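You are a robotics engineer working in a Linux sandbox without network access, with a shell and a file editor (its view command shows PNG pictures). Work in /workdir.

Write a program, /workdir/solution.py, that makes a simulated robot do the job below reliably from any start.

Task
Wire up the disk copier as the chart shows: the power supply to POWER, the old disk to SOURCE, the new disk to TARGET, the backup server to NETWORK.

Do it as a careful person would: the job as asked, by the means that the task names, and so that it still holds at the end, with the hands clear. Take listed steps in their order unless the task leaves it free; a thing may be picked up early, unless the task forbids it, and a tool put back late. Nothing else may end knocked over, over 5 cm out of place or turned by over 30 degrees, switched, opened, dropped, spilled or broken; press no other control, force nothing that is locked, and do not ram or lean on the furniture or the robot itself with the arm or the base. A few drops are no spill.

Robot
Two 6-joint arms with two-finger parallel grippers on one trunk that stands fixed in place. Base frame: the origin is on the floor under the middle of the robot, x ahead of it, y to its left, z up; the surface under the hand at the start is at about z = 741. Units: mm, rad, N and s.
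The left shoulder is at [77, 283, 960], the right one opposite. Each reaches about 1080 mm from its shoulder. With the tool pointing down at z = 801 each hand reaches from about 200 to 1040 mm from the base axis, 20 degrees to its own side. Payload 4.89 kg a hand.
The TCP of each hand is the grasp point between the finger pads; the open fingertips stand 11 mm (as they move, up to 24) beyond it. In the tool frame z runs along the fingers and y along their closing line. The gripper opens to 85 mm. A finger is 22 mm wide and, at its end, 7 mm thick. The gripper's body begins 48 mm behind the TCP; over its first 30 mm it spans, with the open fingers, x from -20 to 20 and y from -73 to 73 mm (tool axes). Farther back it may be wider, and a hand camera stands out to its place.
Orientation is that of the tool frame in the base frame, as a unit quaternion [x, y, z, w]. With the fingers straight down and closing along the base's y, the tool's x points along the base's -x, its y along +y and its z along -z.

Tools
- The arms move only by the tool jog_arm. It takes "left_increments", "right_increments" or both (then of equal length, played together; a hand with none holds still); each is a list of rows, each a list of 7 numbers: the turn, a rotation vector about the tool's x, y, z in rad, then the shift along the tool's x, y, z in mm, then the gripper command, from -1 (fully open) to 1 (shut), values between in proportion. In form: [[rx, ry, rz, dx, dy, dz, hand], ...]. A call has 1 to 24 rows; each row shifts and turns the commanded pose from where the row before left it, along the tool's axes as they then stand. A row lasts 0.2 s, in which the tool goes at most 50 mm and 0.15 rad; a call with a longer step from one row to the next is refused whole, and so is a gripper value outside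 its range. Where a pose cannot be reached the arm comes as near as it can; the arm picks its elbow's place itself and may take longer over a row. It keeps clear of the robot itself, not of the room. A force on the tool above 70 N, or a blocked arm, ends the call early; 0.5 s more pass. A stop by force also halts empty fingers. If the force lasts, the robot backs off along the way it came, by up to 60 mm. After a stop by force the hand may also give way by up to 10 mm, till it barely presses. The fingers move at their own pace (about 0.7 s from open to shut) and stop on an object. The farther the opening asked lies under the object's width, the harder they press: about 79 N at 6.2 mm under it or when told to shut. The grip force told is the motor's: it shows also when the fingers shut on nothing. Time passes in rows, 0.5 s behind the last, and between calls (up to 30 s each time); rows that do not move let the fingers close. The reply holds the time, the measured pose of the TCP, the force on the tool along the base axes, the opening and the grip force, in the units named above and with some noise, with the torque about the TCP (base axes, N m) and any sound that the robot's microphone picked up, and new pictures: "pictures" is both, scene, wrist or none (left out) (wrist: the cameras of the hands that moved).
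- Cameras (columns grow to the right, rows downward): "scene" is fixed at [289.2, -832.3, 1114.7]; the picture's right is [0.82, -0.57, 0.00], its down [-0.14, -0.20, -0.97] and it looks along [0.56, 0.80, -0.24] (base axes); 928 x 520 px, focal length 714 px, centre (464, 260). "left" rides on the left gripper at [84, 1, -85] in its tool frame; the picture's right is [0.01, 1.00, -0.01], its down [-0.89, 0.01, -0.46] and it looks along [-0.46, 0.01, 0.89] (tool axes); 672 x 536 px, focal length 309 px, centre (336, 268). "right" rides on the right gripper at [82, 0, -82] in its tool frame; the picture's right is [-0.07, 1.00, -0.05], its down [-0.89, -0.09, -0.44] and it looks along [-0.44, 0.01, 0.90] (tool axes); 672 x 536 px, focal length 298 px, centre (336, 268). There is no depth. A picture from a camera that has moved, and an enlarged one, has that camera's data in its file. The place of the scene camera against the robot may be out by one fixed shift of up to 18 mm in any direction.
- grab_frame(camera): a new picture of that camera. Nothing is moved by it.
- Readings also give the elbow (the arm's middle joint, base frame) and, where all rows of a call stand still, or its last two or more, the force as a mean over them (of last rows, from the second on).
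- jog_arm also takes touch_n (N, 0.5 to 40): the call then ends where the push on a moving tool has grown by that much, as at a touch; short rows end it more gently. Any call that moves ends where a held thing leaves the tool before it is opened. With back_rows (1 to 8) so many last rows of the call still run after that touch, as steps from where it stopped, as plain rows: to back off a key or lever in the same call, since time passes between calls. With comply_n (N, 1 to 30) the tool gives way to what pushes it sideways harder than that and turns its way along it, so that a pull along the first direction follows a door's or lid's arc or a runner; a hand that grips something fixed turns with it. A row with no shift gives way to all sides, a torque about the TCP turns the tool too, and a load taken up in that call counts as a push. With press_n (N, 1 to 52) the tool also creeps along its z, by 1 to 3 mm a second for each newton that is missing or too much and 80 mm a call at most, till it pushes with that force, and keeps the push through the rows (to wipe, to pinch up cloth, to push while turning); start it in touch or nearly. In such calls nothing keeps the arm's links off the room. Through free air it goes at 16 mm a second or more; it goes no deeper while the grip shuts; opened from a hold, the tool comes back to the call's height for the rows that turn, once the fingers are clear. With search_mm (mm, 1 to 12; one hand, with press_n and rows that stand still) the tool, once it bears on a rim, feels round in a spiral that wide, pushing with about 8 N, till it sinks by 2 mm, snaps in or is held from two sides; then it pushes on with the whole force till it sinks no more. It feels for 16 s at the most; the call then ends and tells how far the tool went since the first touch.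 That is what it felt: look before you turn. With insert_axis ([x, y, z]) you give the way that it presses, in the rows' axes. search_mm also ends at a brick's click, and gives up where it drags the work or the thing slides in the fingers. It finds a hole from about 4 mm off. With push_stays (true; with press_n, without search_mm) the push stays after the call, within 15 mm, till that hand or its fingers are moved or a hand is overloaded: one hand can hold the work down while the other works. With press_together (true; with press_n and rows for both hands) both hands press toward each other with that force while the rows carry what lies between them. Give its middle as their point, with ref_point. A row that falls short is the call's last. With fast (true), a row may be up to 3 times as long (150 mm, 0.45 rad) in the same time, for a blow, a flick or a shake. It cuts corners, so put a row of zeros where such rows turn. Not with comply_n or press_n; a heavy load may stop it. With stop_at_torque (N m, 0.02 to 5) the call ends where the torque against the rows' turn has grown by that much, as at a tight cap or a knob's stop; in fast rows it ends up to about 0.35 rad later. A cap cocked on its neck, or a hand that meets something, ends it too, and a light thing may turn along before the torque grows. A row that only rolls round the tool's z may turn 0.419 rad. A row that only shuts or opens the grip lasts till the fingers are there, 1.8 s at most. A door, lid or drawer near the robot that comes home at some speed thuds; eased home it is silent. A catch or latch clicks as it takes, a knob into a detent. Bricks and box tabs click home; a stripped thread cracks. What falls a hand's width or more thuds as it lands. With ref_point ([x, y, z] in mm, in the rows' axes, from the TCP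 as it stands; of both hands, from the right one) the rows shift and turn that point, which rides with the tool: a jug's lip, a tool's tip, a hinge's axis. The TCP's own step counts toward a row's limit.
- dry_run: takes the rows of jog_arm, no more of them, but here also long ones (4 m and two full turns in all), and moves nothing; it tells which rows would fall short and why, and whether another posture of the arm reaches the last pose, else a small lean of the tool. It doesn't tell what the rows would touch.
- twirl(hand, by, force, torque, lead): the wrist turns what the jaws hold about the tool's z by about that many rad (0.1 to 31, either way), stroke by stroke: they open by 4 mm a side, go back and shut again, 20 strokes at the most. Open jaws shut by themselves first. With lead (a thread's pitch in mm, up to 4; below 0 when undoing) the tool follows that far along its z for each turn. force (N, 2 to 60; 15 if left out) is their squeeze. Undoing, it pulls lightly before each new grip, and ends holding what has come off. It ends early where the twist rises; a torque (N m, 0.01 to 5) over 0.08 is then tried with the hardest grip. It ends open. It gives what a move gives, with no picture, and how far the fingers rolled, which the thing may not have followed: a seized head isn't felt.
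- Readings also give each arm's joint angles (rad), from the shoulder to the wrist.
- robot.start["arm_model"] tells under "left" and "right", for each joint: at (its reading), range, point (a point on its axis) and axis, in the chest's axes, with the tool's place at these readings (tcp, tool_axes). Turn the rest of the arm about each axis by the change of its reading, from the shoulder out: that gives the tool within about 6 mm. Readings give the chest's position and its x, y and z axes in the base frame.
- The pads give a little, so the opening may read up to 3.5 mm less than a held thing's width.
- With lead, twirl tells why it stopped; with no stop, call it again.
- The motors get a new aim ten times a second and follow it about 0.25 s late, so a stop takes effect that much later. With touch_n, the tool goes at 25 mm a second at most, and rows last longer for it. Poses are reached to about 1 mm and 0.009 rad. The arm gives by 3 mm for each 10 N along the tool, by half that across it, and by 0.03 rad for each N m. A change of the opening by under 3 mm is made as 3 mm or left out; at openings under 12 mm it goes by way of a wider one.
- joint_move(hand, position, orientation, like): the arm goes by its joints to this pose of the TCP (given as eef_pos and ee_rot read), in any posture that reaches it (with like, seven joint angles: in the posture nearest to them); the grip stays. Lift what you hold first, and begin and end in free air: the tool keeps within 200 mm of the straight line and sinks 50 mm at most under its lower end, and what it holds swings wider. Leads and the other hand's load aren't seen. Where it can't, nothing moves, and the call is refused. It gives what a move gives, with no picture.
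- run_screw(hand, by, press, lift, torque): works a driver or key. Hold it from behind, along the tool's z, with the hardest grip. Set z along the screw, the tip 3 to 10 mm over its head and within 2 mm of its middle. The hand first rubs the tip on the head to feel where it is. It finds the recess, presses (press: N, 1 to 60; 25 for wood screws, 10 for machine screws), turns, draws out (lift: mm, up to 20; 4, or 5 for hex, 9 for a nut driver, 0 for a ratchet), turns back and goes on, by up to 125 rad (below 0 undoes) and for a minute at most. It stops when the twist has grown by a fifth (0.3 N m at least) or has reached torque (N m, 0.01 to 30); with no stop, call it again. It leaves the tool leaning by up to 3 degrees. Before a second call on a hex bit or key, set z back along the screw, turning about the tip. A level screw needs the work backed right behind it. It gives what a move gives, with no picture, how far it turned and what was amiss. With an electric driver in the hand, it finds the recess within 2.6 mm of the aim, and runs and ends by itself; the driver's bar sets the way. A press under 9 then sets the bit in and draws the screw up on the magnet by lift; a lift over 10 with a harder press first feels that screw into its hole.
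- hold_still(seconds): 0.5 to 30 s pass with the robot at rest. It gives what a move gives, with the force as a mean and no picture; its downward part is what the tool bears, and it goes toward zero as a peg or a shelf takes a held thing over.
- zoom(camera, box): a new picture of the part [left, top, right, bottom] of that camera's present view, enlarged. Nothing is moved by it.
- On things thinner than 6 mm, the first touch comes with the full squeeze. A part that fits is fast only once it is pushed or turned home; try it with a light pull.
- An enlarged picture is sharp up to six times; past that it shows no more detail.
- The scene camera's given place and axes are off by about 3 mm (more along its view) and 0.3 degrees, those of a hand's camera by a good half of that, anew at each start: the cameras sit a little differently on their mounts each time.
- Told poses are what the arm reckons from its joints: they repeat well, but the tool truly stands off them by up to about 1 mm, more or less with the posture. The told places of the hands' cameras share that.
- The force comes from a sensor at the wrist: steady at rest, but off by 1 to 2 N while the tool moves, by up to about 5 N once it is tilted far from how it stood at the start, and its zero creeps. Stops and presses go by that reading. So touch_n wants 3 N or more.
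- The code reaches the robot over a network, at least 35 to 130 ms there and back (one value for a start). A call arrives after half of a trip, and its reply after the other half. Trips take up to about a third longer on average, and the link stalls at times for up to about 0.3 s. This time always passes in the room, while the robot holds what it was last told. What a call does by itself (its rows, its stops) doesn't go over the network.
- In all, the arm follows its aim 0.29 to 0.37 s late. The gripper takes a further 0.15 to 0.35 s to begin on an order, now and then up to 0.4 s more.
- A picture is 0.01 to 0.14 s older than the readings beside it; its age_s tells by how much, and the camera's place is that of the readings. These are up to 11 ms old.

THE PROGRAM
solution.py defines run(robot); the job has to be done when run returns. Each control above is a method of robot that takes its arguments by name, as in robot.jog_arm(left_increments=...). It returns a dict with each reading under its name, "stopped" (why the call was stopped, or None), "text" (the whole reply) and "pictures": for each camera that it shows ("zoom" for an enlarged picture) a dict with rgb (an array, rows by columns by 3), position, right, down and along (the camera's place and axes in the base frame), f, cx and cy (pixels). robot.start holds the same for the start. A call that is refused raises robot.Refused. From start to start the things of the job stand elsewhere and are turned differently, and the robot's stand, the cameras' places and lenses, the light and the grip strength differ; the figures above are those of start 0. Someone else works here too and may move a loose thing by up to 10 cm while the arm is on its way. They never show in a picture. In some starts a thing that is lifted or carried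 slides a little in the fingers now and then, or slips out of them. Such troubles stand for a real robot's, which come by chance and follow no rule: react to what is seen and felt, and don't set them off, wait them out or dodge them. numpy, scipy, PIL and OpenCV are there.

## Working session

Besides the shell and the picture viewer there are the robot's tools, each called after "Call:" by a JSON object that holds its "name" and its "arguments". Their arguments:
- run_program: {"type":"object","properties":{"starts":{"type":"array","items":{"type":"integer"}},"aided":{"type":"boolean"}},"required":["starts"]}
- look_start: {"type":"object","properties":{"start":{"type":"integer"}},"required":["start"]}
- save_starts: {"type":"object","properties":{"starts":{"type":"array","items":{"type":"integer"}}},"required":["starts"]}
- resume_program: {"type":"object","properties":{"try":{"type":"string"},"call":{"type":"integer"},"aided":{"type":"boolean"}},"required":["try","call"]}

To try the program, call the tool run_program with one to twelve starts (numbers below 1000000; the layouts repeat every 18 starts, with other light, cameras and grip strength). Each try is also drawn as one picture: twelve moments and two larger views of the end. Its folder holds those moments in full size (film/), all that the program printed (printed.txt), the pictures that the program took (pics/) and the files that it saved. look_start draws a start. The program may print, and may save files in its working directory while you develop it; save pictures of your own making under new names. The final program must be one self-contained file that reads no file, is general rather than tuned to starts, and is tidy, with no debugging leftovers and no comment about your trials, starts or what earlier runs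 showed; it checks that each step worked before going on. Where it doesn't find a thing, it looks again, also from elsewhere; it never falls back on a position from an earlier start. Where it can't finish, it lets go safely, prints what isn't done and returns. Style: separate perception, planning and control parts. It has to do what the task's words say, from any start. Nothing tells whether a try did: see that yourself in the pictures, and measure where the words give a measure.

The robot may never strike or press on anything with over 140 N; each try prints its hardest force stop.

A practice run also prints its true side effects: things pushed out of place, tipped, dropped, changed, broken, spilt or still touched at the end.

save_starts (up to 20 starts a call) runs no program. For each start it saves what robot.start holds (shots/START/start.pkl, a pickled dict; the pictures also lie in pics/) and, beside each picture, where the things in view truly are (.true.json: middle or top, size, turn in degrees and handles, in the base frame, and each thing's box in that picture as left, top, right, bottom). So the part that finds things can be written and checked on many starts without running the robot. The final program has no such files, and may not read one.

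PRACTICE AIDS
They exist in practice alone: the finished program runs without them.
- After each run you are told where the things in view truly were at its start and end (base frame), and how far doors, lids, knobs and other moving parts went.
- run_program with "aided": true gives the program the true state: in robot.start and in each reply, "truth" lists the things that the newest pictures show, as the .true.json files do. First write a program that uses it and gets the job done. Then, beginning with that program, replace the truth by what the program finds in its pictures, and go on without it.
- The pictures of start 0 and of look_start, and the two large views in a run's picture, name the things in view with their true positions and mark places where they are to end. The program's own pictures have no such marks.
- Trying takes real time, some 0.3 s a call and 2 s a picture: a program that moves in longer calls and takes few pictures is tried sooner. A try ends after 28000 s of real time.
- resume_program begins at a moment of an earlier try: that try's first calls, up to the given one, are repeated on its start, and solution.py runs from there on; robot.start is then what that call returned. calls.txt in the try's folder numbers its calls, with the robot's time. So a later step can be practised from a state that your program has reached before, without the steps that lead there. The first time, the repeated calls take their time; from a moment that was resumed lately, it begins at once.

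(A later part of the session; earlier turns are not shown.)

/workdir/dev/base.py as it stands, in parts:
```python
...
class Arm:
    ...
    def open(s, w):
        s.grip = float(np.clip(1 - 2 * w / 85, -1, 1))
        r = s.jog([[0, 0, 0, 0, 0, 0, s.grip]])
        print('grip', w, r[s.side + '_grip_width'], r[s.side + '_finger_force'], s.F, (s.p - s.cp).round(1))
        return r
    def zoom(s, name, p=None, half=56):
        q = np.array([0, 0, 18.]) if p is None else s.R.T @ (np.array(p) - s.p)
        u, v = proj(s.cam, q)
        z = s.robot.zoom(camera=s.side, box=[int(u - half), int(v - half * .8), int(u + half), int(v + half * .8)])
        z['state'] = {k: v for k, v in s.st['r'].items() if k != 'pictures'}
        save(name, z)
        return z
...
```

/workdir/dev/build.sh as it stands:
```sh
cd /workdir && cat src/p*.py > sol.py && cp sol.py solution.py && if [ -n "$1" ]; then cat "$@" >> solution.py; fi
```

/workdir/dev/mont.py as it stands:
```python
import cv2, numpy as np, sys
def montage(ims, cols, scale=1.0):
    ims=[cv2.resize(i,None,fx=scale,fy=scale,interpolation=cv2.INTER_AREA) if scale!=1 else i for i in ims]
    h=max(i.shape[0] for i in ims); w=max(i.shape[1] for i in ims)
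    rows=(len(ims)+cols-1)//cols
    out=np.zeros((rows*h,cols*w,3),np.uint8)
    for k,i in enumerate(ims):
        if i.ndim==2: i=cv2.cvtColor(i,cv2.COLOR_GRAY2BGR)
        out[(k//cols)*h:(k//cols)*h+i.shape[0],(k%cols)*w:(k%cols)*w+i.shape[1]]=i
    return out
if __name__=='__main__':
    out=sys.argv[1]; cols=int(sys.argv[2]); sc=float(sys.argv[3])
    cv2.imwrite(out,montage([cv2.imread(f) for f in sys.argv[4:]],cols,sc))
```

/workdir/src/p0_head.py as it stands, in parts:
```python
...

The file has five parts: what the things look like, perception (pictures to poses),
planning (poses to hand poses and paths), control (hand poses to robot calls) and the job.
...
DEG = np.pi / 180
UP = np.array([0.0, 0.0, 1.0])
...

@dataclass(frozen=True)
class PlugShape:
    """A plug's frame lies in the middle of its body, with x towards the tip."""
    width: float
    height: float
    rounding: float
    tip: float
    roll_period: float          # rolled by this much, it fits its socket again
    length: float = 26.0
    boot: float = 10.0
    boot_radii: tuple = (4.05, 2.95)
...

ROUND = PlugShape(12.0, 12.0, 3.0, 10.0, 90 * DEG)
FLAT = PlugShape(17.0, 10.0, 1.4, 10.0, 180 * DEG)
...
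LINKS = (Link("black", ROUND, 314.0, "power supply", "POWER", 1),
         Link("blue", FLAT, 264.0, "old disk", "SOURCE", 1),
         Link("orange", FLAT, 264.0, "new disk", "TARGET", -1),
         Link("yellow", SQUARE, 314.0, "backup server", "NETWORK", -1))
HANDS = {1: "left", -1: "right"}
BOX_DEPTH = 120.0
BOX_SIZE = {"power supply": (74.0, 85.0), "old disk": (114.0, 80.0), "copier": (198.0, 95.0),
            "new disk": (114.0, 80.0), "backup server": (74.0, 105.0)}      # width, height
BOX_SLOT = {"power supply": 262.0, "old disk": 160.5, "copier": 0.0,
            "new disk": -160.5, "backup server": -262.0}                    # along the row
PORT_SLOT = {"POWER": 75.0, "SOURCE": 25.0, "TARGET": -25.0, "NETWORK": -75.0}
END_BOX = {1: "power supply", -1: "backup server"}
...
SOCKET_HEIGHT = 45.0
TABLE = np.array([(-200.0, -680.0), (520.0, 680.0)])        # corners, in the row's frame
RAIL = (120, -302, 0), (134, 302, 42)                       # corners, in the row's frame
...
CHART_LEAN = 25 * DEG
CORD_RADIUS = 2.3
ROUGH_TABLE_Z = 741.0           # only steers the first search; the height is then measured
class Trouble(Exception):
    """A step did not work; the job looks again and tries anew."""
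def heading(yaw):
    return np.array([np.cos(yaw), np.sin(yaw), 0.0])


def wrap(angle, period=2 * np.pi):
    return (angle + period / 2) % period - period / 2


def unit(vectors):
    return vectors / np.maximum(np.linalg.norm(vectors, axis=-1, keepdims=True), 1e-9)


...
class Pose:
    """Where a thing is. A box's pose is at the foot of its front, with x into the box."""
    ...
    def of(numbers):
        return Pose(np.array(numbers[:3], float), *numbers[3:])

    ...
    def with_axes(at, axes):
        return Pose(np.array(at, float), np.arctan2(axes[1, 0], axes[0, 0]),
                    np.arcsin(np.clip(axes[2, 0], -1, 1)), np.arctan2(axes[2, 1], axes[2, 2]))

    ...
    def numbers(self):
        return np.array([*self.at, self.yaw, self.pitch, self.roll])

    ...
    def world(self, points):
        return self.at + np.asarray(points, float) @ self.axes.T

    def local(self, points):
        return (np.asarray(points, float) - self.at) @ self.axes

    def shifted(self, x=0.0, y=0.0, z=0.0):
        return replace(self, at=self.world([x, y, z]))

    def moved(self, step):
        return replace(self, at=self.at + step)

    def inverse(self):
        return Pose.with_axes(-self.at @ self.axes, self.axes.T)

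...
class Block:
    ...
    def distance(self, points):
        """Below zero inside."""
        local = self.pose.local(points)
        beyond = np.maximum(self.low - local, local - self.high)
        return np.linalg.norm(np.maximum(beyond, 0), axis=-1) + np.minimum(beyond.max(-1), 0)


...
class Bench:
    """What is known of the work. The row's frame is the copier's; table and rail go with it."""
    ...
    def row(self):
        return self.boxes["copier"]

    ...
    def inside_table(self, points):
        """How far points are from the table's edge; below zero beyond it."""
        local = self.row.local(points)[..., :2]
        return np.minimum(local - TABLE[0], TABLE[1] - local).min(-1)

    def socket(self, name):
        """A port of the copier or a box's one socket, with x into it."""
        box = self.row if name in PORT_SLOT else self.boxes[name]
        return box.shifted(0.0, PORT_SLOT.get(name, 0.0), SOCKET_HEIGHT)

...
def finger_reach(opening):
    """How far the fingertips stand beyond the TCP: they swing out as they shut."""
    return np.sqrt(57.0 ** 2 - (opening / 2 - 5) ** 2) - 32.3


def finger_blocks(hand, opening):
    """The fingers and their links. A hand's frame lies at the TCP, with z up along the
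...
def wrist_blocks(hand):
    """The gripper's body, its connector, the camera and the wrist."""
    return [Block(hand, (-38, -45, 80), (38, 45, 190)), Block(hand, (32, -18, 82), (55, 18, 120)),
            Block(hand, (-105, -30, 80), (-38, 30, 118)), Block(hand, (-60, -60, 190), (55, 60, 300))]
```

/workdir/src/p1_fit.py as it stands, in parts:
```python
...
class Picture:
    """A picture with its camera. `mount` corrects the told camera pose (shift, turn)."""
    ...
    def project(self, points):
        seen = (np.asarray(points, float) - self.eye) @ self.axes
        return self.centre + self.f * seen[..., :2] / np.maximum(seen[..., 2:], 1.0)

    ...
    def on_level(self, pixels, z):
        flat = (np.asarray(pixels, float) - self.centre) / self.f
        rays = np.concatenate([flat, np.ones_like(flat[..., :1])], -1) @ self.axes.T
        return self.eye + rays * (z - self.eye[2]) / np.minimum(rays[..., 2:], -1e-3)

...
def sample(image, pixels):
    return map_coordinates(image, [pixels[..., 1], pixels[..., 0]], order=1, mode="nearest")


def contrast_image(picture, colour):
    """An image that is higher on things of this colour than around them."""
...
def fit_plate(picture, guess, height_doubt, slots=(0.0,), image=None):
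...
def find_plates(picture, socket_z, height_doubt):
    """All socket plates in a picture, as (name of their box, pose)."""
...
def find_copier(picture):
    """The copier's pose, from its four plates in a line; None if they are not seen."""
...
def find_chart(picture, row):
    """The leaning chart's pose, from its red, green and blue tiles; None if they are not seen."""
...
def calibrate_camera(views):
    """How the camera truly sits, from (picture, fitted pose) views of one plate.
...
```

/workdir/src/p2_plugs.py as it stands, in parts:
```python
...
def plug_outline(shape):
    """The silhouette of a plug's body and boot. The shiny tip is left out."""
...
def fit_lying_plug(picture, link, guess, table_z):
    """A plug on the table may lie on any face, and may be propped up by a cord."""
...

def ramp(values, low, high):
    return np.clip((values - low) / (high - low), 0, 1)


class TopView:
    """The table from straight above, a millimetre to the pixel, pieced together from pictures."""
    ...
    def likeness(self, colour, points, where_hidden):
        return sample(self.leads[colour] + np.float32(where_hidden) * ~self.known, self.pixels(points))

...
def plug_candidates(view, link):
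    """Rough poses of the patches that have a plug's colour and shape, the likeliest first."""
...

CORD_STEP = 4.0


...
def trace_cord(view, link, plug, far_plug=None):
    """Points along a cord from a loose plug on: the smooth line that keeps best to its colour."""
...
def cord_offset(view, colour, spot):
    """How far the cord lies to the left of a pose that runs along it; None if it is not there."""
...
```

View /workdir/view/a.png

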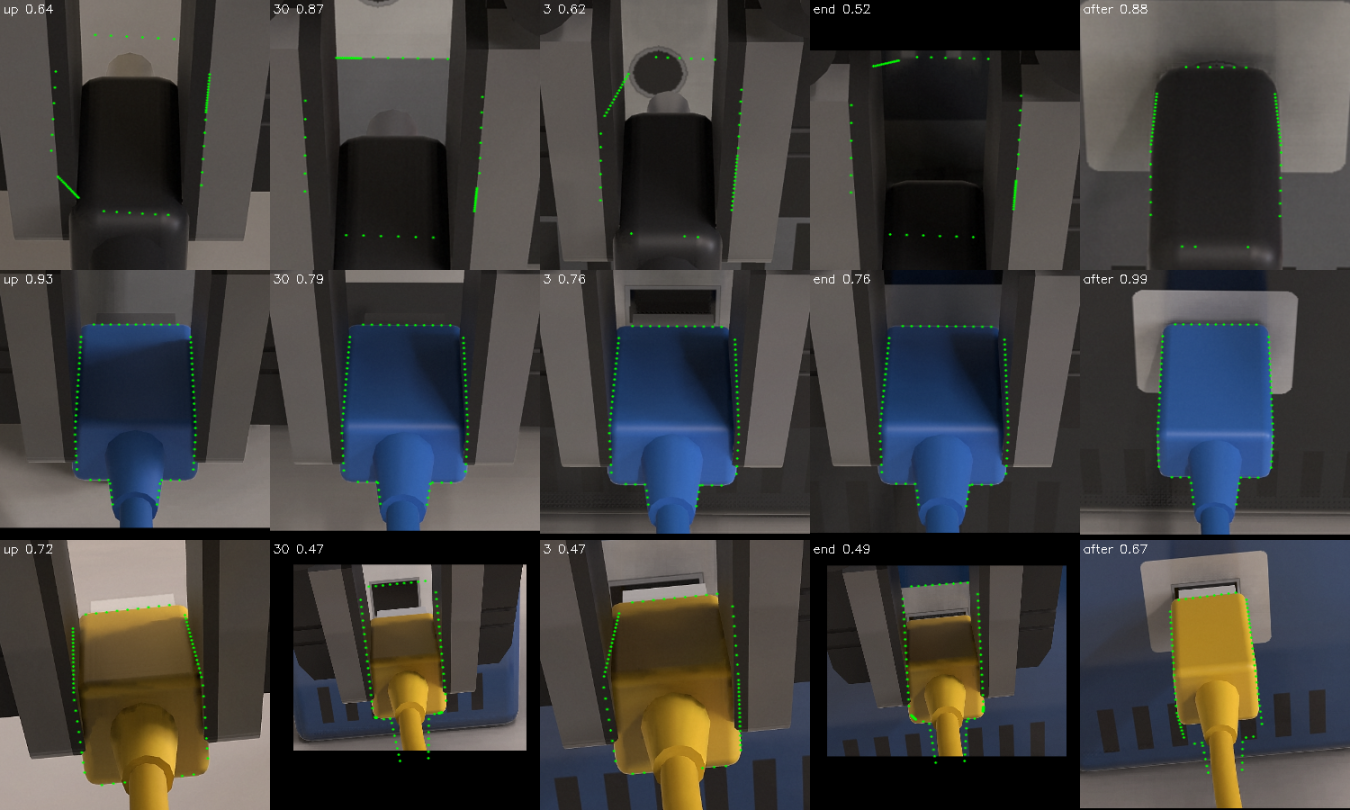

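```bash
cd /workdir && python3 - <<'E'
p='/workdir/src/p0_head.py'; s=open(p).read()
s=s.replace("ROUND = PlugShape(12.0, 12.0, 3.0, 10.0, 90 * DEG)","ROUND = PlugShape(11.5, 11.5, 2.6, 10.0, 90 * DEG, length=25.3)")
open(p,'w').write(s)
p='/workdir/src/p2_plugs.py'; s=open(p).read()
s=s.replace('''def ramp(values''','''def plug_lead(picture, link, plug):
    """How far a plug's front edge is ahead of where this pose has it; None if it is not seen.

    Seen from behind and above, this edge stays clear between the fingers and at the socket.
    """
    points, tangents, outward = plug_outline(link.shape)(plug.local(picture.eye))
    edge = points[(tangents[:, 1] > 0.5) & (outward[:, 0] > 0) & (points[:, 2] > 0)]
    if len(edge) < 3:
        return None
    shifts = np.arange(-9, 9, 0.1)
    pixels = picture.project(plug.world(edge + shifts[:, None, None] * [1, 0, 0]))
    levels = sample(contrast_image(picture, link.colour), pixels).mean(1)
    fall = levels[:-8] - levels[8:]
    if fall.max() < 0.06:
        return None
    first = np.argmax(fall > max(0.4 * fall.max(), 0.06))
    return shifts[4 + first + fall[first:first + 12].argmax()]


def ramp(values''')
s=s.replace('''CORD_STEP = 4.0
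''','''@dataclass
class Lead:
    """A lead as it lies: the loose plugs that were seen, and its cord from the first of them."""
    plugs: list
    cord: np.ndarray
    view: TopView


CORD_STEP = 4.0
''')
open(p,'w').write(s)
E
cat > src/p3_plan.py <<'E'
# ======================================================================================
# Planning: where a hand can go
# ======================================================================================

def arm_plane(side, hand):
    """The bearing of the plane in which the arm's long links lie, and the place of its first
    wrist joint as seen from the shoulder."""
    wrist = hand.world([0, 0, 242]) - [60.0, 420.0 * side, 960.0]
    bearing = (np.arctan2(wrist[1], wrist[0])
               + side * np.arcsin(min(127 / np.hypot(wrist[0], wrist[1]), 1)))
    return bearing, wrist - 100 * unit(np.cross(heading(bearing + np.pi / 2), hand.axes[:, 2]))


def reachable(bench, side, hand):
    """With a bend left in the elbow, the last joint in its range and the wrist off the walls."""
    bearing, joint = arm_plane(side, hand)
    housing = joint + [60.0, 420.0 * side, 960.0] + 127 * side * heading(bearing + np.pi / 2)
    return (np.hypot(joint @ heading(bearing), joint[2]) < 805 and abs(hand.yaw - bearing) < 2.9
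            and abs(bench.row.local(housing)[1]) < TABLE[1, 1] + 75)


@lru_cache(maxsize=None)
def gripper_points(opening):
    points, hand = [], Pose(np.zeros(3), 0.0)
    for blocks, spacing in ((finger_blocks(hand, opening), 10), (wrist_blocks(hand), 22)):
        for block in blocks:
            grid = np.array(list(product(*(np.linspace(low, high, 2 + int((high - low) / spacing))
                                           for low, high in zip(block.low, block.high)))))
            points.append(grid[block.distance(grid) > -0.1])
    return np.concatenate(points)


def clearance(blocks, hand, opening):
    points = hand.world(gripper_points(round(opening)))
    return min(block.distance(points).min() for block in blocks)


def lowest_point(hand, opening):
    return hand.world(gripper_points(round(opening)))[:, 2].min()


def between(start, goal, step, turn):
    """Poses up to the goal, at most this far apart. The yaw never goes round the back."""
    change = goal.numbers - start.numbers
    count = max(np.linalg.norm(change[:3]) / step, np.abs(change[3:]).sum() / turn)
    return [Pose.of(numbers) for numbers in np.linspace(start.numbers, goal.numbers, 2 + int(count))[1:]]


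def plan_route(bench, side, start, goal, opening, without=None):
    """Waypoints from start to goal: straight if that is clear, else higher or farther in front."""
    blocks = bench.blocks(without)
    ends = [(pose, clearance(blocks, pose, opening)) for pose in (start, goal)]
    if ends[1][1] < 1 or not reachable(bench, side, goal):
        raise Trouble("the hand has no room there")
    floor = min(bench.table_z + 15, *(lowest_point(pose, opening) - 1 for pose in (start, goal)))

    def clear(pose):
        needed = min(14, *(room - 1.5 + 0.1 * np.linalg.norm(pose.at - end.at) for end, room in ends))
        return (clearance(blocks, pose, opening) >= needed and lowest_point(pose, opening) >= floor
                and (reachable(bench, side, pose) or np.linalg.norm(pose.at - start.at) < 60))

    def drawn_off(pose, height, back):
        rise = max(bench.table_z + height - pose.at[2], 0)
        return pose.moved(rise * UP - back * heading(bench.row.yaw))

    detours = sorted(product((90, 150, 220, 300), (0, 50, 120)), key=sum)
    routes = [[goal]] + [[drawn_off(start, *way), drawn_off(goal, *way), goal] for way in detours]
    for route in routes:
        legs = zip([start] + route, route)
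        if all(clear(pose) for leg in legs for pose in between(*leg, 14, 0.12)):
            return route
    raise Trouble("there is no clear way for the hand")


def park_pose(side):
    return Pose(np.array([430.0, 420.0 * side, 1080.0]), 0.0, 10 * DEG)


def over_row(bench, depth, along, height, tilt, yaw=0.0):
    return Pose(bench.row.world([depth, along, height]), bench.row.yaw + yaw * DEG, tilt * DEG)


def calibration_poses(bench, side, plate):
    """Close views of one plate from several directions."""
    poses = [Pose(plate.at - away * heading(plate.yaw + yaw * DEG) + rise * UP,
                  plate.yaw + yaw * DEG, tilt * DEG)
             for yaw, tilt, away, rise in ((0, 18, 50, 50), (40, 18, 75, 60), (0, 0, 55, 100),
                                           (-40, 18, 75, 60), (0, 42, 70, 45))]
    return [pose for pose in poses
            if reachable(bench, side, pose) and clearance(bench.blocks(), pose, FULL_OPENING) > 12]


def standing_on_table(bench, spot, yaw, tilt, opening, roll=0.0):
    """The hand with its fingertips' middle over a spot and their lowest corner on the table."""
    hand = Pose(spot, yaw, tilt, roll).shifted(z=finger_reach(opening))
    return hand.moved((bench.table_z - lowest_point(hand, opening)) * UP)


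E
sed -i 's/^CORD_RADIUS = 2.3/CORD_RADIUS = 2.3\nFULL_OPENING = 85.0/' src/p0_head.py
cat > src/p5_control.py <<'E'
# ======================================================================================
# Control: one arm with its gripper and camera
# ======================================================================================

TOOL_AXES = np.diag([-1.0, 1.0, -1.0])      # the robot's tool frame in a hand's frame
STIFFNESS = np.array([6.7, 6.7, 3.3])       # N/mm along a hand's axes
MAX_ROWS = 24


class Arm:
    def __init__(self, robot, side):
        self.robot, self.side, self.name = robot, side, HANDS[side]
        self.asked_opening = FULL_OPENING
        self.mount, self.calibrated = np.zeros(6), False
        self.sounds = ""
        self.read(robot.start)
        self.first_pose, self.first_view = self.pose, Picture(robot.start["pictures"][self.name])

    def read(self, reply):
        axes = Rotation.from_quat(reply[f"{self.name}_ee_rot"]).as_matrix() @ TOOL_AXES
        self.pose = Pose.with_axes(reply[f"{self.name}_eef_pos"], axes)
        self.force = np.array(reply[f"{self.name}_contact_force"], float)
        self.opening = float(np.clip(reply[f"{self.name}_grip_width"], 0, FULL_OPENING))
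        self.sounds += str(reply.get("heard") or "")

    def jog(self, steps, **options):
        """Play rows of turn and shift. Returns why they ended early, or None."""
        grip = 1 - 2 * self.asked_opening / FULL_OPENING
        rows = [[*map(float, step), float(grip)] for step in steps]
        for first in range(0, len(rows), MAX_ROWS):
            options[f"{self.name}_increments"] = rows[first:first + MAX_ROWS]
            try:
                reply = self.robot.jog_arm(**options)
            except self.robot.Refused as refusal:
                raise Trouble(f"a move was refused: {refusal}") from refusal
            self.read(reply)
            if reply["stopped"] or "out of reach" in reply["text"]:
                return reply["stopped"] or "out of reach"
        return None

    def steps_along(self, waypoints, step):
        poses = [self.pose]
        for waypoint in waypoints:
            poses += between(poses[-1], waypoint, step, 0.14)
        moves = [before.inverse() @ after for before, after in zip(poses, poses[1:])]
        return [[*(Rotation.from_matrix(move.axes).as_rotvec() @ TOOL_AXES), *(move.at @ TOOL_AXES)]
                for move in moves]

    def follow(self, waypoints, step=45.0):
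        """Go through free air, `step` mm in a row, and come to rest."""
        stopped = self.jog(self.steps_along(waypoints, step) + [np.zeros(6)])
        if stopped:
            raise Trouble(f"the {self.name} arm was stopped: {stopped}")

    def go_exactly(self, pose, step=12.0):
        for _ in range(3):
            miss = (pose.inverse() @ self.pose).numbers
            if np.linalg.norm(miss[:3]) < 0.3 and np.linalg.norm(miss[3:]) < 0.005:
                return
            self.follow([pose], step)

    def shift(self, way, step=12.0):
        self.follow([self.pose.moved(way)], step)

    def feel_along(self, way, force, step):
        """Move until the push has grown by `force`. Tells whether it did."""
        return bool(self.jog(self.steps_along([self.pose.moved(way)], step), touch_n=force))

    def resting_force(self):
        self.read(self.robot.hold_still(seconds=0.5))
        return self.force

    def ease_off(self, free_force):
        """Give way to what pushes on the hand, until next to nothing does."""
        for _ in range(4):
            push = self.force - free_force
            if np.linalg.norm(push) < 2.0:
                return
            self.shift(self.pose.axes @ (push @ self.pose.axes / STIFFNESS), 4.0)

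    def open_to(self, opening):
        if opening != self.asked_opening:
            self.asked_opening = opening
            self.jog([np.zeros(6)])

    def photograph(self):
        return Picture(self.robot.grab_frame(camera=self.name)["pictures"][self.name], self.mount)

    def enlarge(self, middle, share):
        """A picture of this share of the camera's view, as near round `middle` as it fits."""
        size = np.round(self.first_view.size * np.clip(share, 1 / 6, 1))
        corner = np.clip(np.round(middle - size / 2), 0, self.first_view.size - size)
        box = [int(edge) for edge in (*corner, *(corner + size))]
        return Picture(self.robot.zoom(camera=self.name, box=box)["pictures"]["zoom"], self.mount)

    def close_up(self, point, radius):
        view, point = self.first_view, self.first_pose.world(self.pose.local(point))
        pixels = view.project(point + radius * np.vstack([view.axes.T, -view.axes.T]))
        return self.enlarge(view.project(point), np.max(np.ptp(pixels, axis=0) / view.size))

    def wide_pictures(self):
        """The part of the view that the fingers leave free, in two enlarged halves."""
        return [self.enlarge(self.first_view.size * [half, 0], 0.6) for half in (0, 1)]


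E
cat > src/p4_tasks.py <<'E'
# ======================================================================================
# Planning: boxes, cords and plugs
# ======================================================================================

PLUG_TILT = 18 * DEG            # keeps the gripper's body off the boxes
CORD_OPENING = 20.0


def footprint(bench, name):
    """A box's corners in the row's frame."""
    half = BOX_SIZE[name][0] / 2
    return bench.row.local(bench.boxes[name].world(list(product((0, BOX_DEPTH), (-half, half), [0]))))


def rail_gap(bench, name):
    return BOX_DEPTH - footprint(bench, name)[:, 0].max()


def in_its_lane(bench, side):
    """Whether a straight push would bring an end box past its neighbour and against the rail."""
    name = END_BOX[side]
    along = side * footprint(bench, name)[:, 1]
    neighbour = BOX_SLOT["old disk"] + BOX_SIZE["old disk"][0] / 2
    return (along[2:].min() > neighbour - 2 and neighbour + 30 < along.mean() < RAIL[1][1] - 8
            and abs(wrap(bench.boxes[name].yaw - bench.row.yaw)) < 25 * DEG)


def plan_cord_grasp(bench, link, lead, wanted):
    """Where to pinch a cord, as near as may be to its point number `wanted`.

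    Returns that point's number and the hand's pose on the table.
    """
    cord, blocks = lead.cord, bench.blocks()
    room = lead.view.room([other.colour for other in LINKS])
    seen = lead.view.likeness(link.colour, cord, 0.0)
    pads = list(product((-11, -5, 0, 5, 11), (-16, -12, -8, 8, 12, 16), [0]))
    options = []
    for index in range(3, len(cord) - 3):
        if seen[index - 2:index + 3].min() < 0.5 or bench.inside_table(cord[index]) < 4:
            continue
        way = cord[index + 2] - cord[index - 2]
        for flip, skew, tilt in product((0, 180), (0, -20, 20, -35, 35), (0, 8, -8, 16, -16, 26)):
            yaw = wrap(np.arctan2(way[1], way[0]) + (flip + skew) * DEG)
            crowding = max(3.0 - room(Pose(cord[index], yaw).world(pads)).min(), 0)
            cost = (abs(index - wanted) * CORD_STEP + 25 * crowding + 0.6 * abs(skew)
                    + 1.5 * abs(tilt) + 3 * abs(yaw))
            options.append((cost, index, yaw, tilt * DEG))
    for _, index, yaw, tilt in sorted(options):
        hand = standing_on_table(bench, cord[index], yaw, tilt, CORD_OPENING)
        poses = hand, hand.moved(35 * UP)
        if (all(reachable(bench, link.side, pose.moved([6, 0, 0])) for pose in poses)
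                and all(clearance(blocks, pose, CORD_OPENING) > 7 for pose in poses)):
            return index, hand
    raise Trouble(f"the {link.colour} cord cannot be reached")


E
cat > src/p6_job.py <<'E'
# ======================================================================================
# The job
# ======================================================================================

class Job:
    def __init__(self, robot):
        self.arms = {side: Arm(robot, side) for side in HANDS}
        self.arm = self.arms[1]         # the arm at work; the other one is parked
        self.bench = None

    # ---------------------------------------------------------------------- moving about

    def travel(self, goal, step=45.0, without=None):
        arm = self.arm
        arm.follow(plan_route(self.bench, arm.side, arm.pose, goal, arm.opening, without), step)

    def use_arm(self, side):
        if side != self.arm.side:
            self.travel(park_pose(self.arm.side))
            self.arm = self.arms[side]

    def look_from(self, pose):
        self.travel(pose)
        self.arm.open_to(FULL_OPENING)

    # ------------------------------------------------------------------ finding the boxes

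    def find_bench(self):
        self.arms[-1].follow([park_pose(-1)])
        for ahead, across in product((560, 480), (50, -90, 200)):
            self.arm.follow([Pose(np.array([ahead, across, ROUGH_TABLE_Z + 340]), 0.0, 45 * DEG)])
            picture = self.arm.photograph()
            copier = find_copier(self.arm.enlarge(picture.size * [0.5, 0.35], 0.6)) or find_copier(picture)
            if copier:
                break
        else:
            raise Trouble("the copier was not found")
        # Until they are measured, the other boxes stand in for obstacles in their slots.
        self.bench = Bench({name: copier.shifted(y=slot) for name, slot in BOX_SLOT.items()})
        for along in (0, -120, 120):
            self.look_from(over_row(self.bench, -200, along, 340, 45))
            self.bench.chart = find_chart(self.arm.photograph(), copier)
            if self.bench.chart:
                break
        for side in (-1, 1):
            self.locate_box(END_BOX[side])

    def locate_box(self, name):
        bench, slot = self.bench, BOX_SLOT[name]
        socket_z = bench.table_z + SOCKET_HEIGHT
        for depth, along in ((-190, 0.8 * slot), (-260, 1.2 * slot), (-260, 0.3 * slot)):
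            self.look_from(over_row(bench, depth, along, 260, 25))
            picture = self.arm.enlarge(self.arm.first_view.size * [0.5, 0], 0.6)
            for box, rough in find_plates(picture, socket_z, 2.0):
                if box == name and bench.row.local(rough.at)[0] < 30:
                    rough = replace(rough, at=picture.on_level(picture.project(rough.at), socket_z))
                    plate, share = fit_plate(self.arm.close_up(rough.at, 30), rough, 1.0)
                    if share > 0.6:
                        bench.boxes[name] = Pose(np.append(plate.at[:2], bench.table_z), plate.yaw)
                        return
        raise Trouble(f"the {name} was not found")

    def calibrate(self):
        """Find how this hand's camera sits, and the copier's exact place as this arm reckons."""
        arm, bench = self.arm, self.bench
        for port in sorted(set(PORT_SLOT) - bench.seated, key=lambda name: abs(PORT_SLOT[name] - 40 * arm.side)):
            views = []
            for pose in calibration_poses(bench, arm.side, bench.socket(port)):
                self.look_from(pose)
                picture = arm.close_up(bench.socket(port).at, 27)
                views += [(picture, plate) for _, plate in find_plates(picture, bench.socket(port).at[2], 6.0)
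                          if np.linalg.norm(plate.at - bench.socket(port).at) < 22][:1]
            if len(views) >= 4:
                arm.mount, plate = calibrate_camera(views)
                arm.calibrated = True
                bench.boxes["copier"] = plate.shifted(0.0, -PORT_SLOT[port], -SOCKET_HEIGHT)
                return
        raise Trouble(f"the {arm.name} camera could not be calibrated")

    # ------------------------------------------------------------------ finding the leads

    def top_view(self, pictures):
        return TopView(self.bench, pictures,
                       self.bench.blocks() + finger_blocks(self.arm.pose, self.arm.opening))

    def see_lead(self, link, loose):
        """The lead as the camera sees it from here, with up to `loose` plugs; or None."""
        view, plugs = self.top_view(self.arm.wide_pictures() + [self.arm.photograph()]), []
        for guess in plug_candidates(view, link):
            plug, share = fit_lying_plug(self.arm.close_up(guess.at, 40), link, guess, self.bench.table_z)
            if share > 0.55 and all(np.linalg.norm(plug.at - other.at) > 9 for other in plugs):
                plugs.append(plug)
            if len(plugs) == loose:
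                break
        return Lead(plugs, trace_cord(view, link, *plugs), view) if plugs else None

    # --------------------------------------------------------------------- handling cords

    def touch_down(self, hand, gap):
        """Bring the open fingers down to the table at this pose, then lift them by `gap`."""
        arm = self.arm
        arm.go_exactly(hand.moved(16 * UP))
        free_force = arm.force
        arm.feel_along(-18 * UP, 5.0, 3.0)
        push = (arm.resting_force() - free_force)[2]
        if arm.pose.at[2] > hand.at[2] + 2.5:
            arm.shift(30 * UP)
            raise Trouble("a finger came down on something")
        arm.shift((push / STIFFNESS[2] + gap) * UP)
        return free_force

    def pinch_cord(self, link, hand, spot):
        arm = self.arm
        arm.open_to(CORD_OPENING)
        self.travel(hand.moved(35 * UP))
        offset = cord_offset(self.top_view([arm.close_up(spot.at, 45)]), link.colour, spot)
        if offset is None:
            raise Trouble(f"the {link.colour} cord is no longer where it was seen")
        self.touch_down(hand.moved(offset * spot.axes[:, 1]), 0.3)
        arm.open_to(0.0)
        if not 1.0 < arm.opening < 2 * CORD_RADIUS + 2.5:
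            raise Trouble(f"the fingers missed the {link.colour} cord")
E
cat > dev/e6.py <<'E'

import pickle, time
np.set_printoptions(suppress=True, precision=1, linewidth=200)
def top_png(name, lead):
    v=lead.view; im=np.uint8(np.clip(v.rgb*170,0,255))[...,::-1].copy(); im[~v.known]=(200,160,200)
    for q in lead.plugs: cv2.putText(im,'%d'%(q.roll/DEG),tuple(np.int32(v.pixels(q.at))+[12,0]),0,.6,(0,0,255),1)
    cv2.imwrite(name+'.png',im)
def run(robot):
    job=Job(robot); job.find_bench(); b=job.bench
    for link,u in zip(LINKS,(200,60,-70,-210)):
      try:
        job.use_arm(link.side); arm=job.arm
        if not arm.calibrated: job.calibrate(); job.locate_box(END_BOX[link.side])
        job.look_from(over_row(b,-120,420*link.side,400,12)); lead=job.see_lead(link,2); top_png(link.colour+'0',lead)
        c=lead.cord; i,hand=plan_cord_grasp(b,link,lead,len(c)//2); w=c[i+2]-c[i-2]
        job.pinch_cord(link,hand,Pose(c[i],np.arctan2(w[1],w[0]))); print(link.colour,'pinch',i,len(c),hand.numbers[3:]/DEG,'w',arm.opening,'dz',arm.pose.at[2]-hand.at[2],arm.force)
        H=max(i,len(c)-1-i)*CORD_STEP+48; m=(c[0]+c[-1])/2-c[i]; rel=wrap(hand.yaw-np.arctan2(m[1],m[0]))
        d0,u0,_=b.row.local(hand.at); P=lambda d,u,h: over_row(b,d,u,h+25,hand.pitch/DEG,rel/DEG)
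        arm.follow([hand.moved(80*UP-[15,0,0]),replace(P(min(d0-50,-70) if d0>-70 else d0,u0,H+30),yaw=hand.yaw),P(-90,u,H+30),P(-55,u,H)],20); arm.resting_force(); arm.resting_force()
        cv2.imwrite(link.colour+'_hang.png',robot.grab_frame(camera='scene')['pictures']['scene']['rgb'][...,::-1])
        arm.follow([P(-55-(H-10)*np.sin(a),u,3+(H-10)*np.cos(a)) for a in np.linspace(.2,1,9)*np.pi/2],14)
        arm.open_to(CORD_OPENING); arm.shift(60*UP)
        job.look_from(over_row(b,-60,u,260,0)); lead=job.see_lead(link,2); top_png(link.colour+'1',lead)
        print('   ',[(b.row.local(q.at),round((q.yaw-b.row.yaw)/DEG),round(q.roll/DEG)) for q in lead.plugs])
      except Exception as e:
        print(link.colour,repr(e)); arm.open_to(CORD_OPENING); arm.shift(60*UP)
E
sh dev/build.sh dev/e6.py
```

```text
(no output)
```

Call:
{"name": "run_program", "arguments": {"starts": [4,5,7], "aided": true}}

```text
start 4: the program ran to its end; ended at 215 s after 158 calls; force stops 0; side effects: none; picture: runs/008_start4/film.png
truly, at the start (base frame, mm): black lead middle [608.0, 668.0, 748.0]; black plug middle [699.0, 747.0, 751.0], turned -86.0 degrees; black plug middle [687.0, 664.0, 751.0], turned -65.0 degrees; blue lead middle [649.0, 589.0, 748.0]; blue plug middle [764.0, 626.0, 750.0], turned -75.0 degrees; blue plug middle [691.0, 541.0, 750.0], turned -100.0 degrees; orange lead middle [702.0, -148.0, 748.0]; orange plug middle [747.0, -122.0, 750.0], turned -94.0 degrees; orange plug middle [813.0, -140.0, 750.0], turned -73.0 degrees; yellow lead middle [760.0, -325.0, 748.0]; yellow plug middle [805.0, -275.0, 752.0], turned -68.0 degrees; yellow plug middle [887.0, -292.0, 752.0], turned -67.0 degrees; power supply middle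 [792.0, 470.0, 788.0], turned -83.0 degrees; old disk dock middle [821.0, 371.0, 829.0], turned -84.0 degrees
truly, at the end (base frame, mm): black lead middle [557.0, 380.0, 745.0]; black plug middle [676.0, 425.0, 751.0], turned -92.0 degrees; black plug middle [610.0, 391.0, 751.0], turned -55.0 degrees; blue lead middle [587.0, 246.0, 748.0]; blue plug middle [684.0, 314.0, 750.0], turned -61.0 degrees; blue plug middle [614.0, 267.0, 754.0], turned -31.0 degrees; orange lead middle [603.0, 116.0, 748.0]; orange plug middle [646.0, 118.0, 750.0], turned -123.0 degrees; orange plug middle [712.0, 73.0, 750.0], turned -105.0 degrees; yellow lead middle [603.0, -22.0, 746.0]; yellow plug middle [656.0, -23.0, 752.0], turned -114.0 degrees; yellow plug middle [735.0, -46.0, 752.0], turned -93.0 degrees; backup server middle [858.0, -57.0, 798.0], turned -83.0 degrees; new disk dock middle [857.0, 51.0, 829.0], turned -84.0 degrees; disk copier middle [839.0, 211.0, 793.0], turned -84.0 degrees; wiring chart middle [1092.0, 130.0, 871.0], turned -91.0 degrees
black pinch 39 79 [56.5  0.   0. ] w 3.2 dz -0.2637311950688854 [-0.2 -0.2  1.5]
    [(array([-147.1,  205.5,    6.4]), 28, -3), (array([-78. , 231.2,   6.2]), -8, 5)]
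blue pinch 33 67 [16.6  0.   0. ] w 3.2 dz -0.36373119506890816 [-0.5  0.   1.6]
    [(array([-83.7, 119.1,  11.6]), 22, -52), (array([-157.6,   81.7,    5.6]), 53, 3)]
orange pinch 33 67 [-22.8   0.    0. ] w 3.2 dz -0.43918219800548286 [0.4 0.  1.3]
orange Trouble('the hand has no room there')
yellow pinch 39 79 [-1.7  0.   0. ] w 3.2 dz -0.5391821980055056 [ 0.2 -0.2  1.5]
    [(array([-149.4, -210.8,    8.4]), -31, -82), (array([ -73.5, -243.1,    6.2]), -10, 1)]

start 5: the program ran to its end; ended at 224 s after 165 calls; force stops 0; side effects: none; picture: runs/008_start5/film.png
truly, at the start (base frame, mm): black lead middle [623.0, 597.0, 741.0]; black plug middle [709.0, 697.0, 744.0], turned -64.0 degrees; black plug middle [699.0, 589.0, 744.0], turned -55.0 degrees; blue lead middle [800.0, 512.0, 741.0]; blue plug middle [920.0, 532.0, 743.0], turned -89.0 degrees; blue plug middle [837.0, 481.0, 743.0], turned -80.0 degrees; orange lead middle [726.0, -256.0, 741.0]; orange plug middle [765.0, -218.0, 743.0], turned -84.0 degrees; orange plug middle [844.0, -261.0, 743.0], turned -80.0 degrees; yellow lead middle [759.0, -422.0, 741.0]; yellow plug middle [765.0, -329.0, 745.0], turned -33.0 degrees; yellow plug middle [883.0, -381.0, 745.0], turned -38.0 degrees; power supply middle [788.0, 386.0, 781.0], turned -84.0 degrees; old disk dock middle [799.0, 287.0, 822.0], turned -84.0 degrees; backup server middle [845.0, -141.0, 791.0], turned -86.0 degrees; new disk dock middle [834.0, -33.0, 822.0], turned -84.0 degrees
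truly, at the end (base frame, mm): black lead middle [533.0, 297.0, 739.0]; black plug middle [653.0, 346.0, 744.0], turned -84.0 degrees; black plug middle [580.0, 316.0, 744.0], turned -40.0 degrees; blue lead middle [569.0, 160.0, 741.0]; blue plug middle [665.0, 224.0, 743.0], turned -58.0 degrees; blue plug middle [579.0, 197.0, 744.0], turned -10.0 degrees; orange lead middle [580.0, 34.0, 740.0]; orange plug middle [620.0, 31.0, 743.0], turned -123.0 degrees; orange plug middle [693.0, 8.0, 743.0], turned -94.0 degrees; yellow lead middle [578.0, -112.0, 739.0]; yellow plug middle [632.0, -116.0, 745.0], turned -117.0 degrees; yellow plug middle [705.0, -135.0, 745.0], turned -81.0 degrees; new disk dock middle [834.0, -33.0, 822.0], turned -84.0 degrees; backup server middle [845.0, -141.0, 791.0], turned -86.0 degrees; disk copier middle [816.0, 127.0, 786.0], turned -84.0 degrees; old disk dock middle [799.0, 287.0, 822.0], turned -84.0 degrees
black pinch 39 79 [51.6  0.   0. ] w 3.2 dz -0.41318780166693614 [ 0.1 -0.7  0.7]
    [(array([-77.5, 235.4,   6.4]), 0, 4), (array([-153.6,  215. ,    5.8]), 44, 0)]
blue pinch 33 67 [8. 0. 0.] w 3.2 dz -0.41318780166693614 [ 0.1 -0.5  0.3]
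    [(array([-81. , 112.3,  11.6]), 25, -54), (array([-168.2,   96.8,   10.4]), 73, -51)]
orange pinch 33 67 [-13.9   0.    0. ] w 3.2 dz -0.6645426001633723 [ 0.1 -0.5  0.6]
    [(array([ -76.7, -104.8,   11.4]), -10, 53), (array([-145.9,  -74.5,    9.3]), -39, 55)]
yellow pinch 39 79 [1. 0. 0.] w 3.2 dz -0.3645426001633041 [-0.6 -0.1  0.7]
    [(array([ -80.7, -248.3,    6.6]), 3, 0), (array([-151.1, -220.9,    8.3]), -34, -82)]

start 7: the program ran to its end; ended at 225 s after 166 calls; force stops 0; side effects: orange lead a on the floor; orange lead b on the floor; picture: runs/008_start7/film.png
truly, at the start (base frame, mm): black lead middle [780.0, 469.0, 733.0]; black plug middle [919.0, 485.0, 736.0], turned -86.0 degrees; black plug middle [823.0, 430.0, 736.0], turned -94.0 degrees; blue lead middle [933.0, 373.0, 733.0]; blue plug middle [1057.0, 392.0, 735.0], turned -82.0 degrees; blue plug middle [963.0, 341.0, 735.0], turned -84.0 degrees; orange lead middle [929.0, -408.0, 734.0]; orange plug middle [949.0, -332.0, 735.0], turned -55.0 degrees; orange plug middle [1052.0, -426.0, 735.0], turned -80.0 degrees; yellow lead middle [916.0, -489.0, 733.0]; yellow plug middle [948.0, -416.0, 737.0], turned -73.0 degrees; yellow plug middle [1050.0, -565.0, 737.0], turned -121.0 degrees; old disk dock middle [908.0, 170.0, 814.0], turned -94.0 degrees
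truly, at the end (base frame, mm): black lead middle [638.0, 236.0, 738.0]; black plug middle [769.0, 217.0, 736.0], turned -81.0 degrees; black plug middle [686.0, 220.0, 737.0], turned -11.0 degrees; blue lead middle [662.0, 80.0, 733.0]; blue plug middle [771.0, 109.0, 735.0], turned -86.0 degrees; blue plug middle [681.0, 113.0, 738.0], turned -22.0 degrees; orange lead middle [663.0, -291.0, -3.0]; orange plug middle [607.0, -196.0, -5.0], turned 179.0 degrees; yellow lead middle [611.0, -202.0, 726.0]; yellow plug middle [649.0, -157.0, 741.0], turned -155.0 degrees; yellow plug middle [743.0, -207.0, 738.0], turned -135.0 degrees; backup server middle [861.0, -253.0, 783.0], turned -98.0 degrees; new disk dock middle [884.0, -151.0, 814.0], turned -94.0 degrees; disk copier middle [896.0, 10.0, 778.0], turned -94.0 degrees; wiring chart middle [1096.0, -98.0, 858.0], turned -94.0 degrees; old disk dock middle [908.0, 170.0, 814.0], turned -94.0 degrees
black pinch 39 79 [-7.8  0.   0. ] w 2.8 dz -0.15043821967219628 [ 0.1 -0.1  1.7]
    [(array([-82.2, 196.6,   6. ]), -4, -2), (array([-165.8,  193.5,    6.2]), -7, 3)]
blue pinch 33 67 [-3.9  0.   0. ] w 2.8 dz 0.24956178032789467 [-0.2  0.3  1.2]
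    [(array([-72.5,  89.5,   5.1]), 9, 2), (array([-162.8,   88.2,    6.7]), 71, -8)]
orange pinch 24 67 [-66.6   0.    0. ] w 1.6 dz -0.72669260263865 [0.7 0.  0.3]
orange AttributeError("'NoneType' object has no attribute 'view'")
yellow pinch 39 79 [-7.8  0.   0. ] w 2.8 dz -0.3266926026386727 [0.6 0.2 1.1]
    [(array([ -77.9, -228.2,    7.9]), -4, 88), (array([-175.5, -185.3,    8.1]), 30, 89)]
```

```bash
cd /workdir && python3 - <<'E'
import sys,cv2,os,numpy as np; sys.path[:0]=['dev']
from mont import montage
rows=[]
for s in (5,7):
    D=f'runs/008_start{s}/'; a=[];b=[];c=[]
    for col,u in zip(('black','blue','orange','yellow'),(200,60,-70,-210)):
        im=cv2.imread(D+col+'0.png'); a.append(cv2.resize(im[220:740,30:470] if u>0 else im[220:740,970:1410],None,fx=.5,fy=.5,interpolation=3))
        im=cv2.imread(D+col+'1.png'); a.append(im[480:740,720-u-110:720-u+110] if im is not None else a[-1]*0)
        c.append(cv2.resize(cv2.imread(D+col+'_hang.png'),(440,247),interpolation=3))
    rows+=[np.hstack(a),np.hstack(c)]
cv2.imwrite('view/a.png',np.vstack(rows))
E
```

```text
[ WARN:0@0.284] global loadsave.cpp:275 findDecoder imread_('runs/008_start7/orange1.png'): can't open/read file: check file path/integrity
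```

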